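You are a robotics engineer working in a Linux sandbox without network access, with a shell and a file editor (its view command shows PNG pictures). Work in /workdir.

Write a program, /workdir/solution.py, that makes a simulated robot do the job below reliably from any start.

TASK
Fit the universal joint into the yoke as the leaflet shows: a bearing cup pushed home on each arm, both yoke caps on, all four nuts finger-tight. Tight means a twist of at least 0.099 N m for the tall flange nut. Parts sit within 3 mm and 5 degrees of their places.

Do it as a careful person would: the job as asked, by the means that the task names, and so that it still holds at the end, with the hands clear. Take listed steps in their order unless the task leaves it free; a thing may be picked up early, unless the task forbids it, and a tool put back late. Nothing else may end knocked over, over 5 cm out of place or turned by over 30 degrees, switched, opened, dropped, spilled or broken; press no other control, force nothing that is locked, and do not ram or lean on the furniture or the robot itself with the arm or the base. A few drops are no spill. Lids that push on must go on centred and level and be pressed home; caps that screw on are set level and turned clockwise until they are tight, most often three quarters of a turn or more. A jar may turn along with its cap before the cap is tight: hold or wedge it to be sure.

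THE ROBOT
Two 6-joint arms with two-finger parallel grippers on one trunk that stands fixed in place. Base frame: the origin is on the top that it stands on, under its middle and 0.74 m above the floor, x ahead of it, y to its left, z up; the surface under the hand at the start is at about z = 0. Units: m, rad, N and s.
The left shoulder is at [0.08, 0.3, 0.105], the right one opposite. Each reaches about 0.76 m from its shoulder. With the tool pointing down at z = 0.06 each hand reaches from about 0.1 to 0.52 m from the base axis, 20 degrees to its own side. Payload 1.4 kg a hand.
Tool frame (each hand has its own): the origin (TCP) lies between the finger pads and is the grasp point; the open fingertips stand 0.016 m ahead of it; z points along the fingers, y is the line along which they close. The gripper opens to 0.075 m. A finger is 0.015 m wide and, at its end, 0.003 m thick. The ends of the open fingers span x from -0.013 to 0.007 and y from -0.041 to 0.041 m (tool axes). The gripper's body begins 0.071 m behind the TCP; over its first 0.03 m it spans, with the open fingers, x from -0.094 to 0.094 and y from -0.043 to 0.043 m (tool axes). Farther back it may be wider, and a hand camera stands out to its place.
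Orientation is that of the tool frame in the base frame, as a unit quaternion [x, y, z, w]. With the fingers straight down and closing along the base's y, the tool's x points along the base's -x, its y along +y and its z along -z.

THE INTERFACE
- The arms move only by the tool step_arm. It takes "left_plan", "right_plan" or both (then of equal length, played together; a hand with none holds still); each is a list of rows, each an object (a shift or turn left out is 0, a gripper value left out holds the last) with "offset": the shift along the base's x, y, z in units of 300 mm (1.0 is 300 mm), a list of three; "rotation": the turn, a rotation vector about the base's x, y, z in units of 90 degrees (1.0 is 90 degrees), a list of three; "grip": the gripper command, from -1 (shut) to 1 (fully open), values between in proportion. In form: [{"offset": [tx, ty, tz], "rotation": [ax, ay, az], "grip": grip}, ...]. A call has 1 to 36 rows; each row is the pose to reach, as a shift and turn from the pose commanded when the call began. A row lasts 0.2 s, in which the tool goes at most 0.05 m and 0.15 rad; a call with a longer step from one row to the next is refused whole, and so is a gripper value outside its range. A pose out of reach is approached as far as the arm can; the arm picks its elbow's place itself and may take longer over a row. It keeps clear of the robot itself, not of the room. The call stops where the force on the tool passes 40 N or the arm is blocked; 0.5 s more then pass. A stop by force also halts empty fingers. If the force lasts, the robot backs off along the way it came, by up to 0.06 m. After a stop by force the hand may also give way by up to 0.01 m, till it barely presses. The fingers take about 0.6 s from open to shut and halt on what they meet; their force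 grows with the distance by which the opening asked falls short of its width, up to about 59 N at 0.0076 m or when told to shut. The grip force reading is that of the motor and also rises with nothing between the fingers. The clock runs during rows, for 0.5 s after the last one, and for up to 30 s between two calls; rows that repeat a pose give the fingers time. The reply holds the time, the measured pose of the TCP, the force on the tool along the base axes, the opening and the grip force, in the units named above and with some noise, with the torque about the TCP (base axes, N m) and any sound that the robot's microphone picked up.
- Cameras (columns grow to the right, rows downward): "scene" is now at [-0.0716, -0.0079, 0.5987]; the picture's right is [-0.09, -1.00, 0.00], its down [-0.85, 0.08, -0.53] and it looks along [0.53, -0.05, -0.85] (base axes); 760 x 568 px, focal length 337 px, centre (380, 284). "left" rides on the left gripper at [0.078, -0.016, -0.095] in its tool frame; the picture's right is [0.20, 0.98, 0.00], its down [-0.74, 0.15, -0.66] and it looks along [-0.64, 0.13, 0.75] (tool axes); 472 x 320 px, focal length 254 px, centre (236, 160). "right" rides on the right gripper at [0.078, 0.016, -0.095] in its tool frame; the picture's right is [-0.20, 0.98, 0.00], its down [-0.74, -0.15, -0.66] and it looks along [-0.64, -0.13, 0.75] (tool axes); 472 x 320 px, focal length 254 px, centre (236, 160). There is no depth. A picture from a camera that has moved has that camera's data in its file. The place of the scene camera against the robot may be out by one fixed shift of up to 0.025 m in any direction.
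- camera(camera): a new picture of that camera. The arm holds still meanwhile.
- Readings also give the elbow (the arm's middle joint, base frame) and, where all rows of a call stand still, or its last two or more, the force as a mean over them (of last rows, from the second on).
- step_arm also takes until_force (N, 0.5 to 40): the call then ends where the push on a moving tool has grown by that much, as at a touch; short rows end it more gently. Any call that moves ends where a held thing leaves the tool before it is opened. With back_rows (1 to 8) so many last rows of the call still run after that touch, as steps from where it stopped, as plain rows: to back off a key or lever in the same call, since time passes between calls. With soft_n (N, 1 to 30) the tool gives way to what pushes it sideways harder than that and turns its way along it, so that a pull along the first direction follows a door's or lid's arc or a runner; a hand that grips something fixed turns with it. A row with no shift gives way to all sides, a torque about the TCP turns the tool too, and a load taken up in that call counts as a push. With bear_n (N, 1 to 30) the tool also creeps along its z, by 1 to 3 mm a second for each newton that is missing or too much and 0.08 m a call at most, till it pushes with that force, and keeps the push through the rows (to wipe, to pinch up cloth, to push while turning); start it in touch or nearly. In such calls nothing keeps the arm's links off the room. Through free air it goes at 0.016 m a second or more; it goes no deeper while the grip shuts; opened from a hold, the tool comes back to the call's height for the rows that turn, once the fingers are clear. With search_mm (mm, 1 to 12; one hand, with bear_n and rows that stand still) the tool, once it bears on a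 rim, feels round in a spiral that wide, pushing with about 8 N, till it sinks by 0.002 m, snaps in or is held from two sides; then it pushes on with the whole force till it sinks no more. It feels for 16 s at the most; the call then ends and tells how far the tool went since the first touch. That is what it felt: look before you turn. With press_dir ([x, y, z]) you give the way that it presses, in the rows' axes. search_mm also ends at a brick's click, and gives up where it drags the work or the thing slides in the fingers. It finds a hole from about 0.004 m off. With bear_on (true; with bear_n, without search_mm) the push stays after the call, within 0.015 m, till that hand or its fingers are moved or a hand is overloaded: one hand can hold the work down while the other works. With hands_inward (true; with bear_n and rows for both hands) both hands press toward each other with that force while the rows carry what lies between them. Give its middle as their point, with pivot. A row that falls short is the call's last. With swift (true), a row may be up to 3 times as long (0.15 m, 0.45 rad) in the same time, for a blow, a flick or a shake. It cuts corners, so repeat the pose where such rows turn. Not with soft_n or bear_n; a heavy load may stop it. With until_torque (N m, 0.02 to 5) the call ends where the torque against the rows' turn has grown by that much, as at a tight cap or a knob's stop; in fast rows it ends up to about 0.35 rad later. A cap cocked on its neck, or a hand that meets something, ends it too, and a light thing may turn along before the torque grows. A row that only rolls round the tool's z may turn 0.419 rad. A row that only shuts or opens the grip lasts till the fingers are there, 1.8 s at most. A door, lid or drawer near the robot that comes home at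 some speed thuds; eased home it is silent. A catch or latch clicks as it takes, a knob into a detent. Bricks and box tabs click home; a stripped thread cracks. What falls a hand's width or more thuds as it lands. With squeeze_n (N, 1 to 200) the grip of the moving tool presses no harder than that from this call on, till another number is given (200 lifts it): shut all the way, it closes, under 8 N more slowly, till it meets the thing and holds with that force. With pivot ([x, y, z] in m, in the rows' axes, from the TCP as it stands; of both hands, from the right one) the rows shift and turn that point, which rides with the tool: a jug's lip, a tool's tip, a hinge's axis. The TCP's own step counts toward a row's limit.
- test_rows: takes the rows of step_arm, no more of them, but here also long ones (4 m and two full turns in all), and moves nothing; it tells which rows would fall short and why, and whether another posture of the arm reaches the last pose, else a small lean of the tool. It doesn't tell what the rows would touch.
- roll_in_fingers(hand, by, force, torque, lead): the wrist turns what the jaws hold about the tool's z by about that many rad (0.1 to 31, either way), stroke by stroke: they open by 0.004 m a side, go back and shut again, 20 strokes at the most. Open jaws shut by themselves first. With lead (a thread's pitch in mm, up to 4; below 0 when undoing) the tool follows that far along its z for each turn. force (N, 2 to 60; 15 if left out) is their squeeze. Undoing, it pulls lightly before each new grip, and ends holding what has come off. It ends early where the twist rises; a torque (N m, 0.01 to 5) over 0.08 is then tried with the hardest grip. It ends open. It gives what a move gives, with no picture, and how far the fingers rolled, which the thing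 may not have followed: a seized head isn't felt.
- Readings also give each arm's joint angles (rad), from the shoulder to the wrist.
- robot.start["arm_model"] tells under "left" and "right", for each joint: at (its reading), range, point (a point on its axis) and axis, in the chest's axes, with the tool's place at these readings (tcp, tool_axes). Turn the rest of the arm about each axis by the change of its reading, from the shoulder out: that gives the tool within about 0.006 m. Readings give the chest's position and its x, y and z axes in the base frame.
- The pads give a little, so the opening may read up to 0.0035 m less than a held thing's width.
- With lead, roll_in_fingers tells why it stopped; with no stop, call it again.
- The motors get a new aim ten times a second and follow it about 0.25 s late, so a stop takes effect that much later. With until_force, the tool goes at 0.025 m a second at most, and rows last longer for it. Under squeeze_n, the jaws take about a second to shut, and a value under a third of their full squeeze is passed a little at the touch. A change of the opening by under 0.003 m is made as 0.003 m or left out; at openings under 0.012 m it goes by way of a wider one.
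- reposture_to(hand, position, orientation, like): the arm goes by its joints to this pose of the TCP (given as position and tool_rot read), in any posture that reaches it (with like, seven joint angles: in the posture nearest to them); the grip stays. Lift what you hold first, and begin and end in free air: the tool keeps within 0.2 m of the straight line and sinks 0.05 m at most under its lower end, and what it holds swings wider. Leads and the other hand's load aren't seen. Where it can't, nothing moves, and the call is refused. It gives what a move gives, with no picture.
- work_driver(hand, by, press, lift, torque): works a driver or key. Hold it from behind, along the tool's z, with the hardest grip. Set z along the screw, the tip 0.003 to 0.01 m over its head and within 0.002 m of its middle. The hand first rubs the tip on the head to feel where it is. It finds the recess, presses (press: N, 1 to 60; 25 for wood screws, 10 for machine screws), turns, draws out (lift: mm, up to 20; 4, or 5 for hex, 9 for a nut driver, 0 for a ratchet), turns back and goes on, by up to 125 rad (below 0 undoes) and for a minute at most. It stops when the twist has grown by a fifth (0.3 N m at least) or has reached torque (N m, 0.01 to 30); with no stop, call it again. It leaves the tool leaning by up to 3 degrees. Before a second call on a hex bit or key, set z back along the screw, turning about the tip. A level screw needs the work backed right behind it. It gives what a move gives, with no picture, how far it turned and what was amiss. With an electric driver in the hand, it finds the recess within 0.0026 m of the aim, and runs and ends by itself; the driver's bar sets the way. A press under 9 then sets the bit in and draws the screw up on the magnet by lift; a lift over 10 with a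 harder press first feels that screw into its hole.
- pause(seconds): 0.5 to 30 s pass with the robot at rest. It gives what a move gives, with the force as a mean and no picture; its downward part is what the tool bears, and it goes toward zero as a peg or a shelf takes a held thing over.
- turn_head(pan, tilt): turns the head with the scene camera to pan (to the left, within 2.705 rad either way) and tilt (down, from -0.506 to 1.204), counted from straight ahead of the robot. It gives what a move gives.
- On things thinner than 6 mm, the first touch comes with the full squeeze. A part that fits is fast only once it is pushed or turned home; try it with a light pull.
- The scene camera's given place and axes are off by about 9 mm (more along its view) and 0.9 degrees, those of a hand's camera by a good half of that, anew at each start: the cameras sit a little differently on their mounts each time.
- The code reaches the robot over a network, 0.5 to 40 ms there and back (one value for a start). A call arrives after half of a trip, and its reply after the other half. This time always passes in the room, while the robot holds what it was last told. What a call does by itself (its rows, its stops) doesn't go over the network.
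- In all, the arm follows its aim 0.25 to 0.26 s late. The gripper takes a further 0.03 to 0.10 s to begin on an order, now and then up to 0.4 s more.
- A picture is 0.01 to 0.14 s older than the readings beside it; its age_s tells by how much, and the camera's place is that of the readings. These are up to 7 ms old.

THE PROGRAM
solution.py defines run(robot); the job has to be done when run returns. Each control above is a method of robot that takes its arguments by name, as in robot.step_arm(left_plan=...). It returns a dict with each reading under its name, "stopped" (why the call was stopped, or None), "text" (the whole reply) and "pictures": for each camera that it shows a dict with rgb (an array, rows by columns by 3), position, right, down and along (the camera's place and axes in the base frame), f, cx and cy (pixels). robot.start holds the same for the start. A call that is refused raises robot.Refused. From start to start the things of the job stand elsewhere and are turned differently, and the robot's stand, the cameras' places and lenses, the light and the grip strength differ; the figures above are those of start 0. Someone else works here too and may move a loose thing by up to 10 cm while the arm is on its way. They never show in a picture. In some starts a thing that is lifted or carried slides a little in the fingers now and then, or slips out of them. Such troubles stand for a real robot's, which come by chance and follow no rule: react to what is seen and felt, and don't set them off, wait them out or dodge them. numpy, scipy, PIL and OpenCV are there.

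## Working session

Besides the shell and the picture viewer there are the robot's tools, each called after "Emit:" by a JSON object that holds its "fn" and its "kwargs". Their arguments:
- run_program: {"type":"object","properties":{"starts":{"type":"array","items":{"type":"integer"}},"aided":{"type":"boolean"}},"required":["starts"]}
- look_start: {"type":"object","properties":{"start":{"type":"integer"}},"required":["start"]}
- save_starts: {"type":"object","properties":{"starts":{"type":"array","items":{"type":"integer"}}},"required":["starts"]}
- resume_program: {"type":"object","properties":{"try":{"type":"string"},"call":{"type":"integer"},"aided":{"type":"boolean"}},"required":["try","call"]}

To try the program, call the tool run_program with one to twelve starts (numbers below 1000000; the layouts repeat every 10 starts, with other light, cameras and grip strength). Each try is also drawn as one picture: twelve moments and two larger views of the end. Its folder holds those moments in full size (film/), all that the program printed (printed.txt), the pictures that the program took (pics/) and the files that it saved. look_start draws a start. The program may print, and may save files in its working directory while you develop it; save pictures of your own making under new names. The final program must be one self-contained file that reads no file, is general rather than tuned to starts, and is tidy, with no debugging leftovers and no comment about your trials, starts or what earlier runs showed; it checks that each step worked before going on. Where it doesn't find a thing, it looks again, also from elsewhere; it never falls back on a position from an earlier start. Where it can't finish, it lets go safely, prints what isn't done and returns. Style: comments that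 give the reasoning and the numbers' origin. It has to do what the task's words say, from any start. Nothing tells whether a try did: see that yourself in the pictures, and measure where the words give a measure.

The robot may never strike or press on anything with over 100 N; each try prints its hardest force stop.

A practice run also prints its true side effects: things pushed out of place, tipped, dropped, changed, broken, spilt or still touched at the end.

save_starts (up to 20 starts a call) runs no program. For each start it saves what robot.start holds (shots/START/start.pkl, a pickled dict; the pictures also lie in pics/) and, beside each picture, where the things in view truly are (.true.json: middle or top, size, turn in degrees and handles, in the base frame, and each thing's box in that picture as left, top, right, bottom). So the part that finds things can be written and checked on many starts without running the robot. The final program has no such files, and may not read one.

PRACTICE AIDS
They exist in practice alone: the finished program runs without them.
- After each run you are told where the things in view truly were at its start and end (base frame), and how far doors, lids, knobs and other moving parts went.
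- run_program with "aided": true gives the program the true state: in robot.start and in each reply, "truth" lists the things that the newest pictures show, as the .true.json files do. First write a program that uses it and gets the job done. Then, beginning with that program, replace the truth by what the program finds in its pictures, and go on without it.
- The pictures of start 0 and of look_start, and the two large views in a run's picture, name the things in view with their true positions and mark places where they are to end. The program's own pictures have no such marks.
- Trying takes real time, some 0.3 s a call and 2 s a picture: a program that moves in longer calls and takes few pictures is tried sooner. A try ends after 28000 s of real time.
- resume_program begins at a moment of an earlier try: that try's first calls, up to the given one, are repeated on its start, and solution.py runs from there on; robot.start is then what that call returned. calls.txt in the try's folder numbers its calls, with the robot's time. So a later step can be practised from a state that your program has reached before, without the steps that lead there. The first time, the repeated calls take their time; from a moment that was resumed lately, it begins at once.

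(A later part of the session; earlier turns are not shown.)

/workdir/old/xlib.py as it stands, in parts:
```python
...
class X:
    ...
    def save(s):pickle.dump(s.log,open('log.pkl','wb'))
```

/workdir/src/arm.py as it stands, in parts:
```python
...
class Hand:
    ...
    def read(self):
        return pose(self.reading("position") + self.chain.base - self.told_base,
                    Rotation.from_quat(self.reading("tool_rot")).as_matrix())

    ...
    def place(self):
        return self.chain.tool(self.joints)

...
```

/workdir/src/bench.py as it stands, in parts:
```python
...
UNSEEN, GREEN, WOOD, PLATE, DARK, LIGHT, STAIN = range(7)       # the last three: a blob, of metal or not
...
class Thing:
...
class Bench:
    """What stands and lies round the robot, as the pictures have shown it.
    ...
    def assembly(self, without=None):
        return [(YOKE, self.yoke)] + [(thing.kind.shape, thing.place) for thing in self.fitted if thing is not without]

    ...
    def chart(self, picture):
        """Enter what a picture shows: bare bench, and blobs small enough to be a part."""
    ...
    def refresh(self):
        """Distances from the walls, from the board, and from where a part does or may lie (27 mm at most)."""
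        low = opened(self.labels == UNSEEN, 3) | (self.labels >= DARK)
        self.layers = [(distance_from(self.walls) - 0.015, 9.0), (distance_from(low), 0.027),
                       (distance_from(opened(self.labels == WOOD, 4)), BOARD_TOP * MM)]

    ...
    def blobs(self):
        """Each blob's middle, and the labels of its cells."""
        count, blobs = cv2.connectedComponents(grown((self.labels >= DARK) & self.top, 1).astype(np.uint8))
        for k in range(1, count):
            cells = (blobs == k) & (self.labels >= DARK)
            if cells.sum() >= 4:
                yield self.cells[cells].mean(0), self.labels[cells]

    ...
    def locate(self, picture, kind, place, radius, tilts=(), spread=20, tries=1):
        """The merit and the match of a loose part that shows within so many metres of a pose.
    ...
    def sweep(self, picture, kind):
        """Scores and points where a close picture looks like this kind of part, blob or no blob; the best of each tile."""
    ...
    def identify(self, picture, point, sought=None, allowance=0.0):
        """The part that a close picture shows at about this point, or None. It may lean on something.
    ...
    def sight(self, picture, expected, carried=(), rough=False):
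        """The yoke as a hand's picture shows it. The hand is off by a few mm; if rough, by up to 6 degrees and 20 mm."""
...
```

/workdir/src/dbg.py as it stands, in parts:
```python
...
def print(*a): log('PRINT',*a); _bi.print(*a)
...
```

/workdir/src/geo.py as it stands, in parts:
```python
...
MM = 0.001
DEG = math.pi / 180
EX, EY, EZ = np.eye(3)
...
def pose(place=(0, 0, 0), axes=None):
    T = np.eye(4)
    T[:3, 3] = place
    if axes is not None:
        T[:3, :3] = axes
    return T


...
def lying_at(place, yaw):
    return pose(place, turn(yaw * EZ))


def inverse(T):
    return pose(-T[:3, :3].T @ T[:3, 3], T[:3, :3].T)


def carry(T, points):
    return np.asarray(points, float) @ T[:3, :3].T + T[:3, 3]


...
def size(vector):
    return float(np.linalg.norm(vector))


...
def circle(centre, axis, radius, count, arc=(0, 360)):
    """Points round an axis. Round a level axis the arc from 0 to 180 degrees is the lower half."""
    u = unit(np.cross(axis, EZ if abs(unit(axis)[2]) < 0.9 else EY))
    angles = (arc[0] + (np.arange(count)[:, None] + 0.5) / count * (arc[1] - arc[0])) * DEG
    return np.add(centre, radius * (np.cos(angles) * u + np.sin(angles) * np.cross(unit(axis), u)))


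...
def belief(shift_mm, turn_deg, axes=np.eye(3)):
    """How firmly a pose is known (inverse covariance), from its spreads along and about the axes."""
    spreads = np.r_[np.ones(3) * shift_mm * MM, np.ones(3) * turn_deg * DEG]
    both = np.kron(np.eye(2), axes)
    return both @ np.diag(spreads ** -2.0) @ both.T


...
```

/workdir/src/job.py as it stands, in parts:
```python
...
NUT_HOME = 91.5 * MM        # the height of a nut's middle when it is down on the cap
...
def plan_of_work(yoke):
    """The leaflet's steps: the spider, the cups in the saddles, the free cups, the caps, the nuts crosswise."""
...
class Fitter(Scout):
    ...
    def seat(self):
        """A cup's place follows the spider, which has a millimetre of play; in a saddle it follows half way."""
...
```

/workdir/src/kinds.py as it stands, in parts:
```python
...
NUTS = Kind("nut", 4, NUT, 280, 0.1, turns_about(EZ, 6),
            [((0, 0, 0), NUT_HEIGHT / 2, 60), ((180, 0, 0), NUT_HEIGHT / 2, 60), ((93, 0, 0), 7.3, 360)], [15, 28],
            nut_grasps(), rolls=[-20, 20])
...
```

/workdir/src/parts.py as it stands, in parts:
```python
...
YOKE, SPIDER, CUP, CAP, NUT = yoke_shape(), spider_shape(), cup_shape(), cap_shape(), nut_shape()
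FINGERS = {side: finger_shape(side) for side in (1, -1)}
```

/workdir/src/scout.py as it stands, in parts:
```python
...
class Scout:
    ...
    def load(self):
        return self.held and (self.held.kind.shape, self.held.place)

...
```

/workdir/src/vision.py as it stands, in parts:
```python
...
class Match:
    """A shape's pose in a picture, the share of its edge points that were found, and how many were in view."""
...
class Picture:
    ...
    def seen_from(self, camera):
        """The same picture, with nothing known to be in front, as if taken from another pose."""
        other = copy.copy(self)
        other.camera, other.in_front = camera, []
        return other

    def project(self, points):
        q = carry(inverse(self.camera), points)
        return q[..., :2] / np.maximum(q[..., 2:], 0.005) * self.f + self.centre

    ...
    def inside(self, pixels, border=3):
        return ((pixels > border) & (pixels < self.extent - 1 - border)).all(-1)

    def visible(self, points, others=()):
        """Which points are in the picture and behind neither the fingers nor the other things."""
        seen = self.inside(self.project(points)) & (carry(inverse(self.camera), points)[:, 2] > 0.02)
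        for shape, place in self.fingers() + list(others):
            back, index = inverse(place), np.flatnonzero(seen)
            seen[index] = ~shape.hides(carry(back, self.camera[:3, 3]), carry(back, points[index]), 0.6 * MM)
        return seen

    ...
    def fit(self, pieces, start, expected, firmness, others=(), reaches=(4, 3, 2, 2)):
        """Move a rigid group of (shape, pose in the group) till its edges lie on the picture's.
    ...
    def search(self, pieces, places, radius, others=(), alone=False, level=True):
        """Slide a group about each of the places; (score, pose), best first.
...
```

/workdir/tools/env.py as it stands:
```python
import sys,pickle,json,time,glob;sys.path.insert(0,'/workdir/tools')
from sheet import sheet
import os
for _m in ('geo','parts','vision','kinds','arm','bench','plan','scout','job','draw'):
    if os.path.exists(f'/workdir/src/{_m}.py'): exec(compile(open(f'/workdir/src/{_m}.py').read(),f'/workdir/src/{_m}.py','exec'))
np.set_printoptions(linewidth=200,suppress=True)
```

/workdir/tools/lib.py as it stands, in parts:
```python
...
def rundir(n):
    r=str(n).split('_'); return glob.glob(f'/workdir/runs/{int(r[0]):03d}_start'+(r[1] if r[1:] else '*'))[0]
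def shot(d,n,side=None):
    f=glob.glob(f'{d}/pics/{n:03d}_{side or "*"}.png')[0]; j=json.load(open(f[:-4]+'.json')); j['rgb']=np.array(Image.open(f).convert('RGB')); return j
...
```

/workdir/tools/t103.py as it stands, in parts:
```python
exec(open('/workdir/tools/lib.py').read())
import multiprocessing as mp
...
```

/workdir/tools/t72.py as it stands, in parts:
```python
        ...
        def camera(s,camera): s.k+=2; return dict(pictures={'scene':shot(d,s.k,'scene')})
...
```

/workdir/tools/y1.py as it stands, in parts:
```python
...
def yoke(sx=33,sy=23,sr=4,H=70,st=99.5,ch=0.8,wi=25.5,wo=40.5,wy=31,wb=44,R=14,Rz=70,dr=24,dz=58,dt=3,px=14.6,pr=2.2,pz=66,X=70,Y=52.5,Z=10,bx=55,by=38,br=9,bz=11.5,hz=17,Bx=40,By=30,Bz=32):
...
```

```bash
cd /workdir && cat src/kinds.py src/parts.py
```

```text
# ---------------------------------------------------------------- how the parts lie and are held

SIGHT = np.array([-0.6, 0, 0.8])        # from a hand's camera to its fingertips, in the tool's axes


def hanging(yaw, pitch=0.0):
    """Axes of a tool that points down, its camera looking toward yaw; pitch leans the fingers that way."""
    return turn(yaw * EZ) @ turn(-pitch * EY) @ np.diag([-1.0, 1, -1])


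def finger_points(width):
    one = FINGER_SKIN + width / 2 * EY
    return np.vstack([one, one * [1, -1, 1]])


class Grasps:
    """Poses of the tool in a part's frame, the part's width between the pads, and what speaks against each."""

    def __init__(self, entries):
        self.poses, self.widths, self.costs = (np.array(column, float) for column in zip(*entries))

    def tilted(self, angle):
        """The same with the part turned about the line between the pads."""
        return Grasps(zip([spin(angle * T[:3, 1]) @ T for T in self.poses], self.widths, self.costs))


def pinches(yaw, contacts, pitches=range(0, 360, 10), spots=((0, 12), (3.5, 12.6), (-3.5, 12.6))):
    """Tool poses that put a spot of the pads, 3 to 4 mm inside their edge, on a point of the part."""
    return [pose(np.array(contact) * MM - axes @ (x, 0, z) * MM, axes) for contact in contacts for x, z in spots
            for axes in (hanging(yaw * DEG, pitch * DEG) for pitch in pitches)]


def on_pads(tool, first, last):
    """How many mm of a part's x axis, between two marks, lie well inside the pads."""
    x, _, z = carry(inverse(tool), np.outer(np.arange(first, last + 0.1, 0.2), EX) * MM).T / MM
    return 0.2 * np.sum((np.abs(x) < 6) & (z < 14.8))


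def cup_grasps():
    """The pads touch a cup along a line, which has to be long enough even where the hand is a millimetre off.

    A cup that the camera sees end on shows poorly how it sits in the fingers.
    """
    for T in pinches(0, [(x, 0, 0) for x in (-6.3, -4.5, -2, 3)]):
        covered = on_pads(T, 1 - CUP_HALF, CUP_HALF - CUP_SEAL)
        if covered > 3.9:
            end_on = abs(T[0, :3] @ SIGHT) > math.cos(22 * DEG)
            yield T, 2 * CUP_RADIUS * MM, 6 / covered - 0.4 + 0.8 * end_on


def cap_grasps():
    """Across the bridge or a leg; or end to end, which leaves the fingers only 4 mm a side to spare.

    A cap that the camera sees end on, or that is held far from its middle, shows poorly how it sits.
    """
    for x, z, cost in ((0, 6.3, 0.0), (19, 3, 0.15), (-19, 3, 0.15)):
        for T in pinches(0, [(x, 0, z)]):
            yield T, 16 * MM, cost + 1.2 * (T[0, :3] @ SIGHT) ** 8
    for T in pinches(90, [(0, 0, 0)]):
        yield T, 66 * MM, 0.8


def nut_grasps():
    """By two flats, or less well by two corners; 1.5 mm above the middle the tips stay off the flange.

    One that lies on its side can also be carried into the open by its two ends, and one on its head by the flange.
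    """
    for yaw, width, cost in ((0, 13, 0.0), (90, 15, 1.0)):
        for T in pinches(yaw, [(0, 0, 1.5)]):
            yield T, width * MM, cost + 0.3 * (1 + T[2, 2])
    for side in (1, -1):
        for T in pinches(0, [(0, 0, 0)], range(0, 60, 10), [(0, 12), (4.5, 12.6), (-4.5, 12.6)]):
            yield spin(side * 90 * DEG * EX) @ T, NUT_HEIGHT * MM, 0.3
    for T in pinches(90, [(0, 0, -6)], (140, 150, 210, 220)):
        yield T, 16.4 * MM, 1.0


def spider_grasps():
    """Only a leaning pad's corner gets down to the hub between two arms.

    Held by an arm, it may droop. There the fingers have to stay off the shoulder, which is thicker up to 24 mm out.
    """
    shoulder = grid((18, 22, 25.5), [0], (-4, 0, 4)) * MM
    for T in pinches(0, [(x, 0, 0) for x in (32.5, 34.5, 36.5)], spots=[(0, 11)]):
        covered = on_pads(T, 24, ARM_END - 1.6)
        if covered > 7 and FINGERS[1].distance(carry(inverse(T), shoulder) + 0.0015 * EY).min() > 0:
            yield T, 16 * MM, 20 / covered
    for pitch in (35, 40, 45):
        for T in pinches(45, [(-0.7, -0.7, 3)], [pitch], [(7, 15.8)]):
            yield T, 34 * MM, abs(pitch - 40) / 20


def pushes():
    """Poses of the shut fingers with their tips, and nothing else, against the plane x = 0 from behind."""
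    skin = finger_points(0)
    for lean, azimuth, twist in grid((0, 20, 40, 55, 65, 80), range(0, 360, 30), range(0, 360, 30)) * DEG:
        axes = turn(azimuth * EX) @ hanging(0, math.pi / 2 - lean) @ turn(twist * EZ)
        points = skin @ axes.T
        foremost = points[:, 0] > points[:, 0].max() - 0.5 * MM
        if skin[foremost, 2].min() > 15 * MM:
            yield pose(-points[foremost].mean(0), axes)


def shoves():
    """Poses of the shut fingers with their tips over the origin and their lowest point on the plane z = 0."""
    for yaw, pitch, lean in grid(range(0, 360, 15), range(-40, 61, 10), range(-45, 46, 15)) * DEG:
        tool = pose(axes=hanging(yaw, pitch) @ turn(lean * EX)) @ pose(-FINGER_SKIN[0] * EZ)
        yield pose(-carry(tool, finger_points(0))[:, 2].min() * EZ) @ tool


class Kind:
    """A kind of part. Each rest is (turn vector in degrees, height in mm, degrees of yaw after which it repeats).

    Put down leaning by one of the tilts, half of what would topple it, it still falls on the face meant.
    In the last rest it may be found turned about its own z by one of the rolls.
    """

    def __init__(self, name, count, shape, area, weight, symmetries, rests, tilts, grasps, rolls=()):
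        self.name, self.count, self.shape = name, count, shape
        self.weight = weight            # N, from its volume in steel
        self.area = area * MM * MM      # what it covers of the bench
        self.tilts = [0.0] + [sign * tilt * DEG for tilt in tilts for sign in (1, -1)]
        self.symmetries, self.grasps = np.array(symmetries), Grasps(grasps)
        self.rests = [(pose(height * MM * EZ, turn(np.array(vector) * DEG)), period * DEG) for vector, height, period in rests]
        self.looks = self.rests + [(self.rests[-1][0] @ spin(roll * DEG * EZ), self.rests[-1][1]) for roll in rolls]

    def at_rest(self, place):
        """The rest on the bare bench that is nearest to a pose."""
        options = [(rest, place @ symmetry) for rest, _ in self.rests for symmetry in self.symmetries]
        rest, place = max(options, key=lambda option: option[0][2, :3] @ option[1][2, :3])
        return lying_at(place[:3, 3] * [1, 1, 0], turn_vector(place[:3, :3] @ rest[:3, :3].T)[2]) @ rest


def turns_about(axis, count):
    return [spin(2 * math.pi * k / count * axis) for k in range(count)]


SPIDERS = Kind("spider", 1, SPIDER, 2800, 2.8, [a @ b for a in turns_about(EZ, 4) for b in turns_about(EX, 2)],
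               [((0, 0, 0), 12, 90)], [], spider_grasps())
CUPS = Kind("cup", 4, CUP, 700, 0.5, turns_about(EX, 24),
            [((0, 0, 0), CUP_RADIUS, 360), ((0, -90, 0), CUP_HALF, 15), ((0, 90, 0), CUP_HALF, 15)], [17], cup_grasps())
CAPS = Kind("cap", 2, CAP, 1700, 1.0, turns_about(EZ, 2),
            [((0, 0, 0), CAP_HEIGHT / 2, 180), ((180, 0, 0), CAP_HEIGHT / 2, 180), ((90, 0, 0), 8, 360)], [20], cap_grasps())
NUTS = Kind("nut", 4, NUT, 280, 0.1, turns_about(EZ, 6),
            [((0, 0, 0), NUT_HEIGHT / 2, 60), ((180, 0, 0), NUT_HEIGHT / 2, 60), ((93, 0, 0), 7.3, 360)], [15, 28],
            nut_grasps(), rolls=[-20, 20])
KINDS, PUSHES, SHOVES = (SPIDERS, CAPS, CUPS, NUTS), np.array(list(pushes())), np.array(list(shoves()))


# The measures below (mm) are those of the kit and of the gripper, taken from close pictures.
# The yoke's frame: origin on the bench under its middle, x from saddle to saddle, z up.
AXIS_HEIGHT = 66        # top of the saddles, and the height of the seated spider's arms
STUD_X, STUD_Y, STUD_TOP = 33, 23, 97
PLATE_TOP, BOARD_TOP = 10, 8
ARM_END = 38.5          # half the spider's span
CUP_HALF, CUP_RADIUS, CUP_SEAL = 8.5, 13.5, 3.2
CAP_HEIGHT, NUT_HEIGHT = 19, 13


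def yoke_shape():
    s, top = Shape(), AXIS_HEIGHT
    s.block((-70, 70), (-52, 52), (0, PLATE_TOP))
    s.rod((0, 0, PLATE_TOP), (0, 0, 32), 24)
    s.block((-40.5, 40.5), (-32.5, 32.5), (32, 42))
    s.rod((0, 0, top - 15.7), (0, 0, top - 12.5), 22.6, sides=24)
    s.ring((0, 0, top - 12.5), EZ, 22.6, 48)
    s.ring((0, 0, top - 15.7), EZ, 22.6, 48)
    s.paint("yellow", np.vstack([circle((0, 0, top - 12.5), EZ, r, 12) for r in (8, 18)]))
    s.paint("blue", np.vstack([grid((-64, -48, 48, 64), (-20, 0, 20), [PLATE_TOP]),
                               grid((-36, -12, 12, 36), (-45, 45), [PLATE_TOP])]))
    for a in (1, -1):
        s.line((-69.7, a * 51.8, 8.6), (69.7, a * 51.8, 8.6), 24)
        s.line((a * 69.7, -51.8, 8.6), (a * 69.7, 51.8, 8.6), 18)
        s.line((-40, a * 32.7, 34), (40, a * 32.7, 34), 14, 0.4)
        s.line((a * 40.7, -32, 34), (a * 40.7, 32, 34), 12, 0.4)
        s.block((a * 25, a * 41), (-32.8, 32.8), (42, top - 14))
        for x in (25, 41):
            s.ring((a * x, 0, top), EX, 14, 14, arc=(10, 170))
        for b in (1, -1):
            foot, head = (a * STUD_X, b * STUD_Y, top), (a * STUD_X, b * STUD_Y, STUD_TOP - 1)
            s.rod(foot, head, 4)
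            s.flanks(foot, head, 4, 10)
            s.ring(foot, EZ, 4, 10)
            s.ring(head + EZ, EZ, 3, 10)
            s.paint("bright", np.linspace(foot, head, 5)[1:])
            pin = np.array([a * 14.55, b * 14.55, top - 12.5])
            s.rod(pin, pin + 9 * EZ, 2.6, sides=8)
            s.flanks(pin, pin + 5 * EZ, 2.6, 2, 0.5)
            s.rod((a * 56, b * 38, PLATE_TOP), (a * 56, b * 38, 15), 7.5, sides=8)
            s.ring((a * 56, b * 38, 11), EZ, 8.3, 14, 0.5)
            s.paint("bright", [(a * 56, b * 38, 15)])
            s.block((a * 25, a * 41), (b * 14, b * 32.8), (42, top))
            s.solid([(a * x, b * y, top - z) for x in (25, 41) for y, z in ((3, 14), (14, 14), (14, 4))])
            s.paint("brown", grid((a * 27, a * 39), (b * 16.5, b * 30), [top]))
            for x in (25, 41):
                s.line((a * x, b * 14, top), (a * x, b * 32.8, top), 6)
                s.line((a * x, b * 32.8, 42), (a * x, b * 32.8, top), 7)
            for y in (14, 32.8):
                s.line((a * 25, b * y, top), (a * 41, b * y, top), 5)
    return s


def spider_shape():
    s = Shape()
    s.rod(-9.5 * EZ, 9.5 * EZ, 17, sides=16)
    for face in (EZ, -EZ):
        s.rod(9.5 * face, 12 * face, 17, 14.5, sides=16)
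        s.ring(12 * face, EZ, 14.5, 28, 0.5)
        s.ring(9.5 * face, EZ, 17, 28)
        s.paint("dull", np.vstack([circle(12 * face, EZ, r, 8) for r in (5, 11)]))
    for arm in (EX, -EX, EY, -EY):
        s.rod(12 * arm, 24 * arm, 10)
        s.rod(24 * arm, (ARM_END - 1.6) * arm, 8)
        s.flanks(16 * arm, 24 * arm, 10, 3)
        s.flanks(24 * arm, (ARM_END - 1.6) * arm, 8, 5)
        s.ring(24 * arm, arm, 10, 16, 0.5)
        s.ring(24 * arm, arm, 8, 16)
        s.ring((ARM_END - 1.6) * arm, arm, 8, 14, 0.5)
        s.ring(ARM_END * arm, arm, 6.6, 14)
        s.paint("dull", circle(21 * arm, arm, 10, 8))
        s.paint("bright", np.vstack([circle(x * arm, arm, 8, 10) for x in (27, 33)]))
    return s


def cup_shape():
    """The mouth, with its black seal and its red inside, faces +x."""
    s, end, chamfer, seal = Shape(), CUP_HALF * EX, (1 - CUP_HALF) * EX, (CUP_HALF - CUP_SEAL) * EX
    s.rod(-end, chamfer, 12.75, CUP_RADIUS, sides=20)
    s.rod(chamfer, seal, CUP_RADIUS, sides=20)
    s.rod(seal, end, 13, sides=20)
    s.flanks(chamfer, seal, CUP_RADIUS, 7)
    for centre, radius in ((-end, 12.75), (chamfer, CUP_RADIUS), (seal, CUP_RADIUS), (end, 13)):
        s.ring(centre, EX, radius, 36)
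    s.paint("dark", np.vstack([circle((seal + end) / 2, EX, 13, 24), circle(end, EX, 11, 12)]))
    s.paint("red", circle(end, EX, 4.5, 10))
    s.paint("bright", np.vstack([circle(x * EX, EX, CUP_RADIUS, 12) for x in (-5, 2)]))
    return s


def cap_shape():
    """The origin lies in the middle of the block; the arch opens to -z."""
    s, h = Shape(), CAP_HEIGHT / 2
    s.block((-33, 33), (-8, 8), (14 - h, h))
    s.paint("dull", np.vstack([grid(np.linspace(-30, 30, 11), (-5, 5), [h]), grid((-29, -18, 18, 29), (-5, 5), [-h]),
                               grid((-29, -18, 18, 29), (-8, 8), (-5, 5))]))
    for a in (1, -1):
        s.block((a * 14, a * 33), (-8, 8), (-h, h))
        s.solid([(a * x, y, z - h) for y in (-8, 8) for x, z in ((3, 14), (14, 14), (14, 4))])
        s.line((-33, a * 7.9, h), (33, a * 7.9, h), 24)
        s.ring((0, a * 7.9, -h), EY, 14, 16, arc=(190, 350))
        for z in (-h, h):
            s.line((a * 33, -8, z), (a * 33, 8, z), 6)
            s.ring((a * STUD_Y, 0, z), EZ, 4.35, 16)
        for b in (1, -1):
            s.line((a * 33, b * 7.9, -h), (a * 33, b * 7.9, h), 6)
            s.line((a * 14, b * 7.9, -h), (a * 33, b * 7.9, -h), 6)
    return s


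def nut_shape():
    """The origin lies at half height; the flange is at -z and two flats face along y."""
    s, h = Shape(), NUT_HEIGHT / 2
    corners = [7.45 * np.array([math.cos(k * 60 * DEG), math.sin(k * 60 * DEG), 0]) for k in range(7)]
    s.rod(-h * EZ, (1 - h) * EZ, 8.2)
    s.solid([corner + z * EZ for corner in corners for z in (1 - h, h)])
    s.ring(h * EZ, EZ, 4, 20)
    s.ring(-h * EZ, EZ, 4, 20)
    s.ring((0.7 - h) * EZ, EZ, 8.2, 28)
    for a, b in zip(corners, corners[1:]):
        s.line(a + h * EZ, b + h * EZ, 4)
        s.line(a + (2.2 - h) * EZ, b + (2.2 - h) * EZ, 4, 0.7)
        s.line(a + (2.2 - h) * EZ, a + h * EZ, 4, 0.8)
        s.paint("grey", [(a + b) / 2 + z * EZ for z in (-1, 3)])
    for z in (-h, h):
        s.paint("grey", circle(z * EZ, EZ, 5.4, 12))
        s.paint("dull", circle(z * EZ, EZ, 1.8, 8))
    return s


# A finger's sections from the tip back: z, front x, back x, inner face's y, outer face's y.
FINGER_SECTIONS = ((14.8, 5.9, -4.8, 0.1, 2.8), (4.8, 6.1, -14.3, 0.1, 4.6), (-5.2, 6, -23, 0.4, 6.3),
                   (-18.2, 6.5, -34.7, 1.2, 9.4), (-33.2, 6.5, -48.4, 2.2, 16), (-49.2, 6.4, -62.6, 3.1, 22.6))


def finger_shape(side):
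    """One finger in the tool's frame, as it stands when the gripper is shut."""
    s = Shape()
    sections = [np.array([(front, side * inner, z), (front, side * outer, z), (back, side * inner, z),
                          (back, side * (0.4 * inner + 0.6 * outer), z)])
                for z, front, back, inner, outer in FINGER_SECTIONS]
    s.line(sections[0][0], sections[0][1], 2, 2)
    s.line(sections[0][0], sections[0][2], 4)
    for a, b in zip(sections, sections[1:]):
        s.solid(np.vstack([a, b]))
        s.line(a[1], b[1], 7)
        s.line(a[2], b[2], 7)
        s.paint("dull", [(a + b).mean(0) / 2 * [0, 1, 1] + 6.6 * EX])
    s.block((-94, 7), (side * 3, side * 25), (-72, -49))
    return s


def finger_skin():
    """Points on the finger at +y, close enough together that no stud fits between them.

    It is taken as a plain wedge, a little fuller than it looks.
    """
    points = []
    for z in (16, 12, 7, 1, -5, -11, -17, -24, -32, -40, -48):
        back, outer = np.interp(z, (-48, 12.5, 16), (-62, -7, -7)), np.interp(z, (-48, 16), (22, 2.6))
        points += list(np.linspace((7, outer, z), (back, outer, z), 2 + int((7 - back) / 7)))
        points += [(x, y, z) for x in (7, back) for y in np.linspace(0, outer, 2 + int(outer / 7))[:-1]]
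    return np.array(points) * MM


def cradle_shape():
    """The rails that a cup lies between on the parts board, in the cup's frame; as wide as the open fingers."""
    s = Shape()
    s.block((-13, 13), (-23, 23), (-22, -6.5))
    return s


def leaflet_shape():
    """The leaflet on its stand, as a wedge. It faces -y; the origin is under its middle."""
    s = Shape()
    s.solid([(x, y, z) for x in (-210, 210) for y, z in ((-96, 0), (40, 265), (60, 265), (96, 0))])
    return s


CRADLE, LEAFLET, FINGER_SKIN = cradle_shape(), leaflet_shape(), finger_skin()
YOKE, SPIDER, CUP, CAP, NUT = yoke_shape(), spider_shape(), cup_shape(), cap_shape(), nut_shape()
FINGERS = {side: finger_shape(side) for side in (1, -1)}
```

```bash
cd /workdir && cat > tools/t110.py <<'EOF'
exec(open('/workdir/tools/lib.py').read())
d=rundir('51_122'); N=np.array([0.327,-0.086,0.017]); tiles=[]
for f in sorted(glob.glob(d+'/pics/*.json'),key=lambda f:int(f.split('/')[-1].split('_')[0])):
    n=int(f.split('/')[-1].split('_')[0]); j=json.load(open(f))
    if n<940 or 'scene' in f: continue
    j['rgb']=np.array(Image.open(f[:-5]+'.png').convert('RGB')); p=Picture(j); px=p.project(N); dist=size(N-p.camera[:3,3])
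    if p.inside(px,-20) and dist<0.4:
        print(n,fmt(px,0),round(dist,2),fmt(p.camera[:3,3],2))
        im=j['rgb'].copy(); cv2.circle(im,tuple(px.astype(int).tolist()),25,(255,0,0),1); cv2.putText(im,str(n),(5,20),0,0.7,(255,255,0),2); tiles.append(im)
print(len(tiles))
tiles=tiles[-12:]
while len(tiles)%3: tiles.append(tiles[0]*0)
Image.fromarray(np.vstack([np.hstack(tiles[i:i+3]) for i in range(0,len(tiles),3)])).save('v/a.png')
EOF
python3 tools/t110.py
```

```text
941 [227 59] 0.29 [0.14 -0.20 0.21]
945 [138 34] 0.23 [0.32 -0.17 0.23]
953 [145 75] 0.24 [0.29 -0.19 0.23]
960 [144 71] 0.24 [0.30 -0.19 0.23]
967 [145 77] 0.24 [0.29 -0.19 0.23]
974 [142 70] 0.24 [0.29 -0.19 0.23]
981 [139 59] 0.23 [0.30 -0.18 0.23]
988 [147 77] 0.24 [0.29 -0.19 0.23]
995 [139 61] 0.23 [0.30 -0.18 0.23]
1003 [142 75] 0.24 [0.29 -0.19 0.22]
1010 [146 86] 0.24 [0.28 -0.19 0.22]
1017 [142 76] 0.23 [0.29 -0.19 0.22]
1024 [146 85] 0.24 [0.29 -0.19 0.22]
1031 [138 32] 0.22 [0.32 -0.17 0.22]
1038 [139 66] 0.23 [0.30 -0.19 0.22]
1043 [41 204] 0.26 [0.28 -0.28 0.18]
1049 [373 178] 0.23 [0.43 -0.20 0.19]
1051 [405 173] 0.23 [0.35 -0.24 0.18]
1057 [408 254] 0.25 [0.36 -0.25 0.20]
1060 [370 326] 0.34 [0.04 -0.08 0.20]
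1064 [217 81] 0.2 [0.26 -0.06 0.20]
1114 [390 168] 0.39 [0.14 -0.41 0.14]
1116 [248 62] 0.2 [0.26 -0.20 0.17]
1118 [207 122] 0.21 [0.43 -0.03 0.19]
1120 [80 51] 0.28 [0.48 -0.11 0.25]
1128 [219 331] 0.33 [0.06 -0.21 0.17]
1140 [475 48] 0.17 [0.33 -0.19 0.15]
1144 [227 142] 0.25 [0.15 -0.18 0.17]
1179 [224 161] 0.26 [0.27 0.12 0.16]
1182 [466 224] 0.26 [0.18 -0.22 0.18]
30
```

View /workdir/v/a.png

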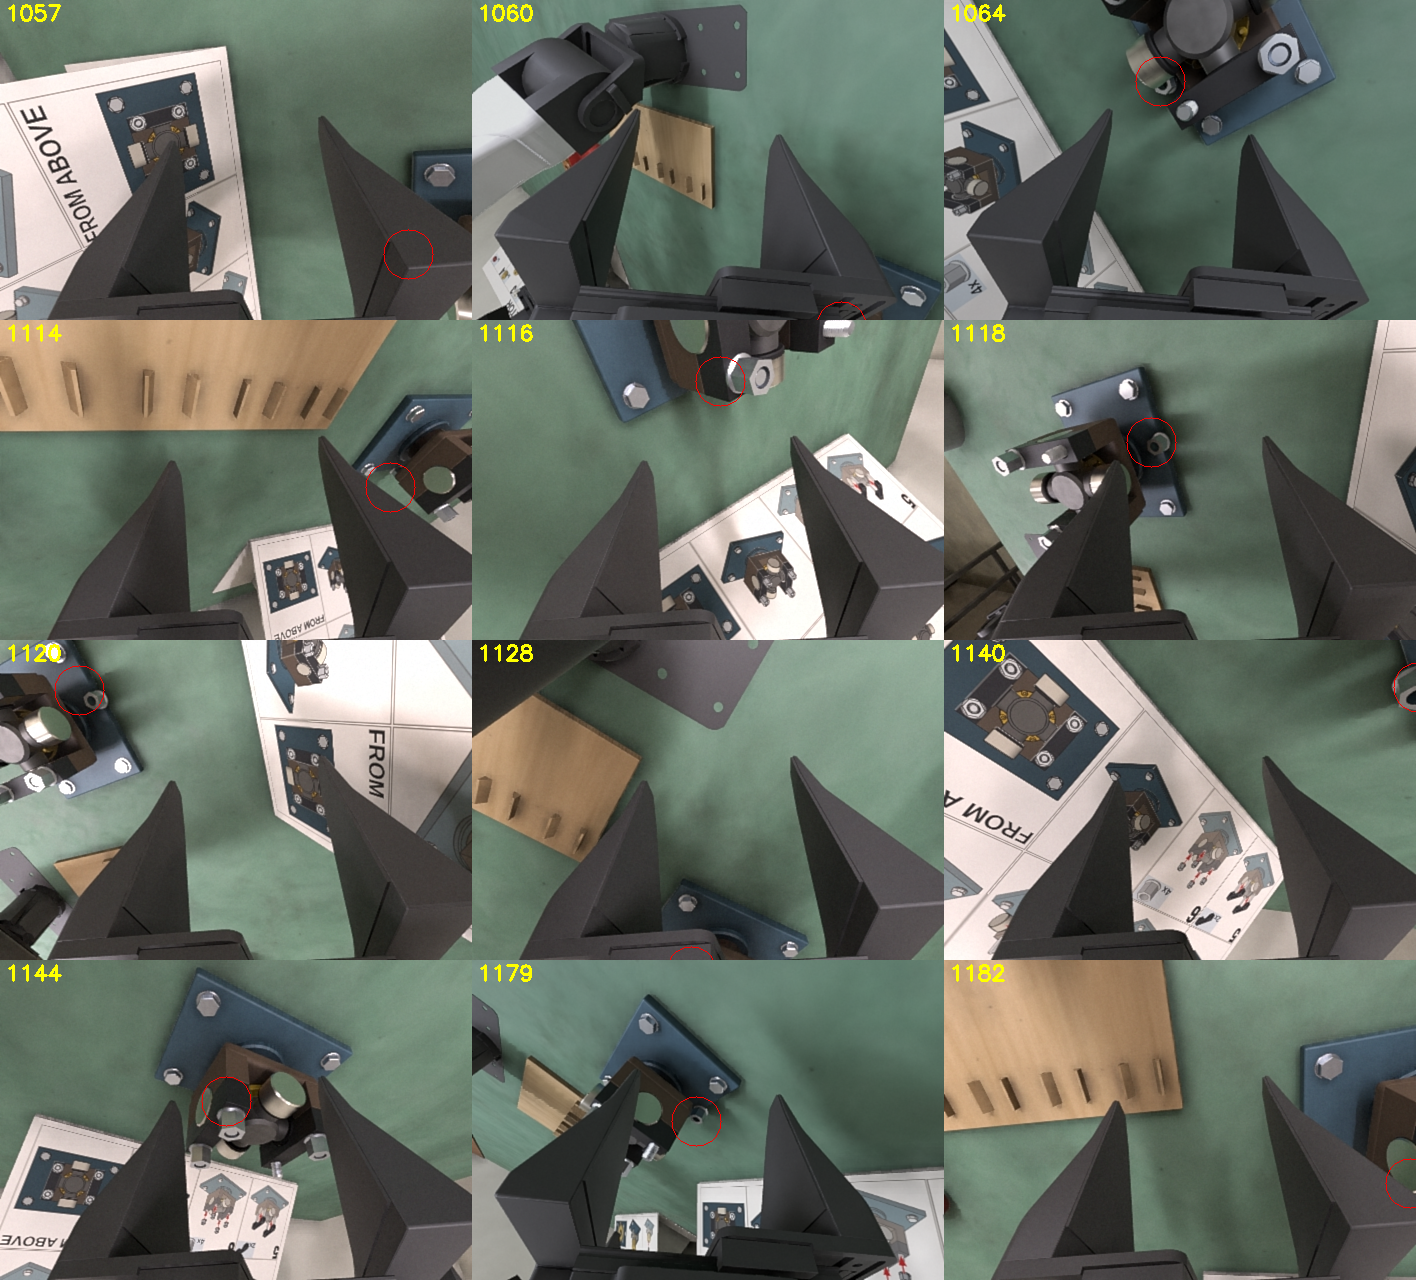

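```bash
cd /workdir && cat src/arm.py | sed -n 95,325p; cat tools/env.py
```

```text
            shoulder = np.angle(span / (upper + fore * np.exp(1j * elbow)))
            return np.stack([bearing, shoulder, elbow, wrap(pitch - shoulder - elbow),
                             -np.arcsin(normal[..., 2]), np.arctan2(normal[..., 0], normal[..., 1])], -1)


class Link:
    """The robot, and its newest readings."""

    def __init__(self, robot):
        self.robot, self.now = robot, dict(robot.start)

    def do(self, control, **arguments):
        try:
            reply = getattr(self.robot, control)(**arguments)
        except self.robot.Refused as refusal:
            raise Trouble(f"{control} was refused: {refusal}") from None
        self.now.update(reply)
        return reply


class Hand:
    """One arm with its gripper and camera. Poses in and out are true ones, not the motors' readings."""

    def __init__(self, link, side):
        self.link, self.side = link, side
        self.chain = Chain(link.now["arm_model"][side], np.array(link.now["chest position"]))
        self.told_base = self.chain.base
        self.errors = np.zeros(12)      # each joint's offset, and its sag for each metre of lever
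        self.play = np.zeros(6)         # what the last sighting showed beyond that, in the joints
        self.calibrated = False
        self.bench_tint = None
        self.grip, self.aim = 1.0, self.motors
        self.home = self.motors         # where it waits; at the start it stands clear of everything
        picture = Picture(link.now["pictures"][side])
        self.told_mount = inverse(self.read) @ picture.told
        self.mount, self.mount_share = self.told_mount, 0.6
        self.find_fingers(picture)

    def reading(self, name):
        return self.link.now[f"{self.side}_{name}"]

    @property
    def width(self):
        return self.reading("grip_width")

    @property
    def read(self):
        return pose(self.reading("position") + self.chain.base - self.told_base,
                    Rotation.from_quat(self.reading("tool_rot")).as_matrix())

    @property
    def motors(self):
        """The tool's pose is read more finely than the joints, so the joints are reckoned from it."""
        rough, fine = self.chain.angles(self.reading("joint angles")), self.chain.solve(self.read)
        return fine if np.abs(fine - rough).max() < 0.05 else rough

    def bend(self, joints, errors=None):
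        errors = self.errors if errors is None else errors
        return errors[:6] + errors[6:12] * self.chain.levers(joints)

    def from_motors(self, motors):
        return motors + self.bend(motors) + self.play

    def to_motors(self, joints):
        return joints - self.play - self.bend(joints - self.errors[:6])

    @property
    def joints(self):
        return self.from_motors(self.motors)

    @property
    def place(self):
        return self.chain.tool(self.joints)

    def margin(self, joints):
        """How far the motors stay from their limits; far below 0 where there is no posture."""
        with np.errstate(invalid="ignore"):
            motors = self.to_motors(joints)
        room = np.minimum(motors - self.chain.limits[0], self.chain.limits[1] - motors).min(-1)
        return np.nan_to_num(room, nan=-9.0)

    # ---- seeing

    def fingers(self):
        return [(FINGERS[side], pose(side * self.width / 2 * EY)) for side in (1, -1)]

    def find_fingers(self, picture):
        """The fingers are in every picture: where they show tells how the camera truly sits."""
        picture = picture.seen_from(self.told_mount)
        starts = [pose(self.told_mount[:3, 2] * depth * MM) for depth in range(-12, 13, 4)]
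        for _, start in picture.search(self.fingers(), starts, 26, level=False)[:4]:
            match = picture.fit(self.fingers(), start, np.eye(4), belief(4, 0.3), reaches=(6, 4, 3, 2, 2))
            if match.share > self.mount_share:
                self.mount, self.mount_share = inverse(match.place) @ self.told_mount, match.share

    def look(self, mend_mount=False):
        picture = Picture(self.link.do("camera", camera=self.side)["pictures"][self.side], self.bench_tint)
        if mend_mount:
            self.find_fingers(picture)
        self.bench_tint = picture.bench_tint
        picture.motors, picture.tool = self.motors, self.place
        picture.camera = picture.tool @ self.mount
        picture.in_front = [(shape, inverse(self.mount) @ T) for shape, T in self.fingers()]
        return picture

    def calibrate(self, target, sightings, known=None):
        """Fit the joints' errors and the base's place to sightings of a known pose.

        Each sighting is (motors, that pose in the camera's frame). Gives how far each is then off.
        A hand that is known already tells where the trunk stands.
        """
        motors, seen = (np.array(column) for column in zip(*sightings))
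        self.chain.base = self.told_base + (known.chain.base - known.told_base if known else 0)
        # Offsets of a few degrees, sag of about one, a camera known to a millimetre, and the
        # scene camera's error, which all places on the bench have in common.
        spreads = np.r_[np.full(12, 3 * DEG), np.full(3, 0.7 * MM), np.full(3, 0.3 * DEG), np.full(2, 0.003 if known else 0.015)]

        def misses(scaled):
            x = scaled * spreads
            places = self.chain.tool(motors + self.bend(motors, x)) @ nudged(self.mount, x[12:18]) @ seen
            shifts = places[:, :3, 3] + np.r_[x[18:], 0] - target[:3, 3]
            turns = turn_vector(places[:, :3, :3] @ target[:3, :3].T)
            return np.r_[shifts.ravel() / (0.6 * MM), turns.ravel() / (0.3 * DEG), scaled]

        fitted = least_squares(misses, np.zeros(20), loss="soft_l1", f_scale=2)
        x = fitted.x * spreads
        self.errors, self.play, self.chain.base = x[:12], np.zeros(6), self.chain.base + np.r_[x[18:], 0]
        return np.linalg.norm(fitted.fun[:3 * len(motors)].reshape(-1, 3), axis=1) * 0.6 * MM

    def correct(self, picture, true, seen):
        """A fixed thing at its true pose showed as if at another: the hand is off by the difference."""
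        shift = true @ inverse(seen)
        picture.tool, picture.camera = shift @ picture.tool, shift @ picture.camera
        joints = self.chain.solve(picture.tool)
        if np.isfinite(joints).all():
            self.play = joints - picture.motors - self.bend(picture.motors)

    # ---- its own room

    def body(self, width):
        """The gripper, the wrist and the camera as balls in the tool's frame: x, y, z, radius."""
        camera, stalk = self.mount[:3, 3] - 0.009 * self.mount[:3, 2], np.array([-0.014, 0, -0.125])
        groups = [(grid((-82, -44, -4), (-31, 0, 31), [-70]) * MM, 14),
                  (grid([-90], (-38, 0, 38), [-59]) * MM, 6.5),
                  (grid((-62, -30, -2), np.array([-1, 1]) * (width / 2 / MM + 14), [-60]) * MM, 13),
                  (grid([-44], [0], (-100, -135, -170, -205)) * MM, 36),
                  (np.linspace(stalk, camera, 4)[1:3], 11), ([camera], 20)]
        return np.vstack([np.c_[points, np.full(len(points), radius * MM)] for points, radius in groups])

    def balls(self, joints, width=OPENING):
        """For each posture the centres of the hand's balls, then 7 of the forearm, then 4 of the upper arm; and radii.

        The forearm runs 60 mm beside the elbow, and the housing of the wrist's motor stands out by 110 mm.
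        """
        points, axes, tools = self.chain.hinges(np.reshape(joints, (-1, 6)))
        body, (_, shoulder, elbow, end, wrist, _) = self.body(width), points.swapaxes(0, 1)
        corner = elbow + 0.17 * (end - elbow) - 0.2 * np.cross(axes[:, 2], end - elbow)
        links = [*(wrist - out * axes[:, 4] for out in (0.04, 0.083)), *np.linspace(corner, end, 5), *np.linspace(shoulder, elbow, 6)[2:]]
        return (np.concatenate([carry_each(tools, body[:, :3]), np.stack(links, 1)], 1),
                np.r_[body[:, 3], 0.032, 0.032, np.full(9, 0.043)])

    # ---- moving

    def aimed(self, pressing=True):
        return self.from_motors(self.aim) if pressing else self.joints

    def run(self, path, width=None, pressing=False, **options):
        """Send rows through these postures; gives why the move ended early, or None.

        Rows count from the arm's own aim, which lies a little off where it stands. In free air that
        lag is kept, so each move takes out the miss of the one before. While pressing it must not
        add up, so then the rows count from the posture that was last aimed at.
        """
        if width is not None:
            self.grip = float(np.clip(2 * width / OPENING - 1, -1, 1))
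        stations = [self.aim if pressing else self.motors]
        for motors in self.to_motors(np.array(path)):       # a row may go 0.05 m and 0.15 rad at most
            step = gap(*self.chain.tool([stations[-1], motors]))
            turning = max(size(step[3:]), np.abs(motors - stations[-1])[[0, 5]].sum())
            count = 1 + int(max(size(step[:3]) / 0.044, turning / (0.4 if options.get("swift") else 0.14)))
            stations += list(np.linspace(stations[-1], motors, count + 1)[1:])
        for first in range(0, len(stations) - 1, 36):
            here, *places = self.chain.tool(stations[first:first + 37])
            rows = [{"offset": (step[:3] / 0.3).tolist(), "rotation": (step[3:] / (math.pi / 2)).tolist(),
                     "grip": self.grip} for step in (gap(here, there).round(7) for there in places)]
            reply = self.link.do("step_arm", **{self.side + "_plan": rows}, **options)
            ending = reply["stopped"] or ("out of reach" if "out of reach" in reply["text"] else None)
            if ending:
                self.aim = self.motors
                return ending
        self.aim = stations[-1]
        return None

    def glide(self, *places, pace=0.012, rest=2, pressing=False, **options):
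        """Go on straight lines through the poses, so far in a row, and rest for some rows."""
        poses, last = [], self.chain.tool(self.aimed(pressing))
        for place in places:
            step = gap(last, place)
            count = max(1, math.ceil(size(step[:3]) / pace), math.ceil(size(step[3:]) / 0.135))
            poses += [nudged(last, step * (k + 1) / count) for k in range(count)]
            last = place
        path = self.chain.solve(poses)
        if self.margin(path).min() < -0.02:
            raise Trouble("a straight move is out of reach")
        return self.run(list(path) + [path[-1]] * rest, pressing=pressing, **options)

    def roll(self, place):
        """Roll to a pose near by, the way round that the last joint allows, with the TCP on a straight line."""
        ends = np.array([self.joints, self.chain.solve(place)])
        tools = self.chain.tool(np.linspace(*ends, 2 + int(np.abs(ends[1] - ends[0])[[0, 5]].sum() / 0.33)))
        tools[:, :3, 3] = np.linspace(*tools[[0, -1], :3, 3], len(tools))
        return self.run([*self.chain.solve(tools[1:]), ends[1], ends[1]], swift=True)

    def open_to(self, width, **options):
        return self.run([self.aimed()], width, pressing=True, **options)

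    def press(self, place, force, sway=np.zeros((2, 3)), pressing=True):
        """Go to a pose and press with the fingertips: aim beyond it by what each joint's spring needs for its share.

        On the way the hand goes round an ellipse with the two half-axes of sway, which swells and dies away.
        """
        joints = self.chain.solve(place)
        if self.margin(joints) < -0.02:
            return "out of reach"
        points, axes, _ = self.chain.hinges(joints)
        aim = joints + np.cross(axes, carry(place, FINGER_SKIN[0] * EZ) - points) @ force / SPRINGS
        shares = np.linspace(0, 1, 21 if sway.any() else 6)[1:, None]
        offsets = np.c_[np.sin(5 * math.pi * shares), np.cos(5 * math.pi * shares)] @ sway * np.clip(5 * (1 - shares), 0, 1)
        swaying = np.nan_to_num(self.chain.solve([pose(offset) @ place for offset in offsets]) - joints)
        start = self.aimed(pressing)
        return self.run(list(start + np.minimum(1.3 * shares, 1) * (aim - start) + swaying) + [aim], pressing=pressing)
import sys,pickle,json,time,glob;sys.path.insert(0,'/workdir/tools')
from sheet import sheet
import os
for _m in ('geo','parts','vision','kinds','arm','bench','plan','scout','job','draw'):
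    if os.path.exists(f'/workdir/src/{_m}.py'): exec(compile(open(f'/workdir/src/{_m}.py').read(),f'/workdir/src/{_m}.py','exec'))
np.set_printoptions(linewidth=200,suppress=True)
```

```bash
cd /workdir && cat >> tools/lib.py <<'EOF'

def full_bench(yoke,n=10):
    b=Bench(yoke); G=list(plan_of_work(yoke))
    for g in G[:n]:
        pl=g.seat if g.kind is not NUTS else lying_at([*g.seat[:2,3],NUT_HOME],0)
        b.fitted.append(Thing(g.kind,pl))
    b.refresh(); return b
def cleanpic(d,n,bench,width=0.075):
    j=shot(d,n); side='left' if glob.glob(f'{d}/pics/{n:03d}_left.png') else 'right'; s=1 if side=='right' else -1
    p=Picture(j); p.rgb=j['rgb']
    u,_,v=np.linalg.svd(np.array([[-0.2*s,0.98,0],[-0.74,-0.15*s,-0.66],[-0.64,-0.13*s,0.75]]).T); told=pose([0.078,0.016*s,-0.095],u@v)
    F=[(FINGERS[k],pose(k*width/2*EY)) for k in (1,-1)]; q=p.seen_from(told); best=Match(np.eye(4),0,0)
    for _,st in q.search(F,[pose(told[:3,2]*z*MM) for z in range(-12,13,4)],26,level=False)[:4]:
        best=max(best,q.fit(F,st,np.eye(4),belief(4,0.3),reaches=(6,4,3,2,2)),key=lambda m:m.share)
    mount=inverse(best.place)@told; p.in_front=[(sh,inverse(mount)@T) for sh,T in F]
    m=Match(bench.yoke,0,0)
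    for _ in range(3): m=max(m,bench.sight(p,m.place,rough=True),key=lambda o:o.share)
    p.share=m.share; p.tied=m.share>0.6
    if p.tied: p.camera=bench.yoke@inverse(m.place)@p.camera
    p.tool=p.camera@inverse(mount); return p
EOF
cat > tools/t111.py <<'EOF'
exec(open('/workdir/tools/lib.py').read())
d=rundir('51_122'); N=np.array([0.327,-0.086,0.017]); tiles=[]
for n in (1049,1051,1118,1120,1179):
    b=full_bench(lying_at([0.275,-0.095,0],-90*DEG)); p=cleanpic(d,n,b); b.chart(p)
    print(n,'share',round(p.share,2),'blobs',[(fmt(m*1e3,0),len(l),int((l==STAIN).sum())) for m,l in b.blobs()])
    t=b.identify(p,N,NUTS,0.0); print('  identify',t and (t.kind.name,fmt(t.place[:3,3]*1e3,0)))
    pl=lying_at([0.327,-0.086,0.0165],103*DEG); mer,m=b.locate(p,NUTS,pl,0.004); print('  locate',mer,m and (m.share,m.count), 'visible',p.visible(carry(pl,NUT.corners),b.assembly()).mean())
    print('  sweep',sorted([(round(s,2),fmt(x*1e3,0)) for s,x in b.sweep(p,NUTS)],reverse=True)[:4])
    x,y=p.project(N).astype(int); im=np.pad(p.rgb,((50,50),(50,50),(0,0)))[y:y+100,x:x+100]; tiles.append(cv2.resize(im,None,fx=3,fy=3,interpolation=cv2.INTER_CUBIC))
Image.fromarray(np.hstack(tiles)).save('v/a.png')
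EOF
python3 tools/t111.py
```

```text
1049 share 0.96 blobs [('[324 -123 8]', 10, 10), ('[529 -45 8]', 7, 7)]
  identify None
  locate 0.0 None visible 0.15789473684210525
  sweep [(0.35, '[558 -50 11]'), (0.31, '[473 -146 11]'), (0.26, '[390 -94 11]'), (0.22, '[564 -33 11]')]
1051 share 0.81 blobs [('[531 -69 8]', 5, 5)]
  identify None
  locate 1.026894140461192 (0.7646866919786787, 73) visible 0.7105263157894737
  sweep [(0.35, '[519 -194 11]'), (0.33, '[535 -180 11]'), (0.26, '[384 -131 11]'), (0.24, '[569 -225 11]')]
1118 share 0.8 blobs [('[261 -51 8]', 7, 7), ('[319 -100 8]', 192, 29)]
  identify ('nut', '[328 -85 16]')
  locate 1.184019415261114 (0.8430232392567042, 91) visible 0.8157894736842105
  sweep [(0.29, '[407 -102 11]'), (0.26, '[281 -332 11]'), (0.24, '[407 -130 11]'), (0.21, '[478 -63 11]')]
1120 share 0.6 blobs [('[42 -325 8]', 6, 0), ('[330 -150 8]', 21, 21)]
  identify ('nut', '[329 -87 16]')
  locate 1.1762591809388536 (0.8786253840085406, 95) visible 0.8157894736842105
  sweep [(0.34, '[453 -248 11]'), (0.3, '[565 -223 11]'), (0.26, '[451 -254 11]'), (0.21, '[510 -135 11]')]
1179 share 0.7 blobs [('[195 -238 8]', 27, 0), ('[281 -23 8]', 57, 57), ('[320 -88 8]', 84, 0)]
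  identify ('nut', '[325 -88 16]')
  locate 1.034591262696382 (0.7151207081061568, 80) visible 0.8157894736842105
  sweep [(0.27, '[358 -22 11]'), (0.26, '[488 45 11]'), (0.12, '[296 79 11]')]
```

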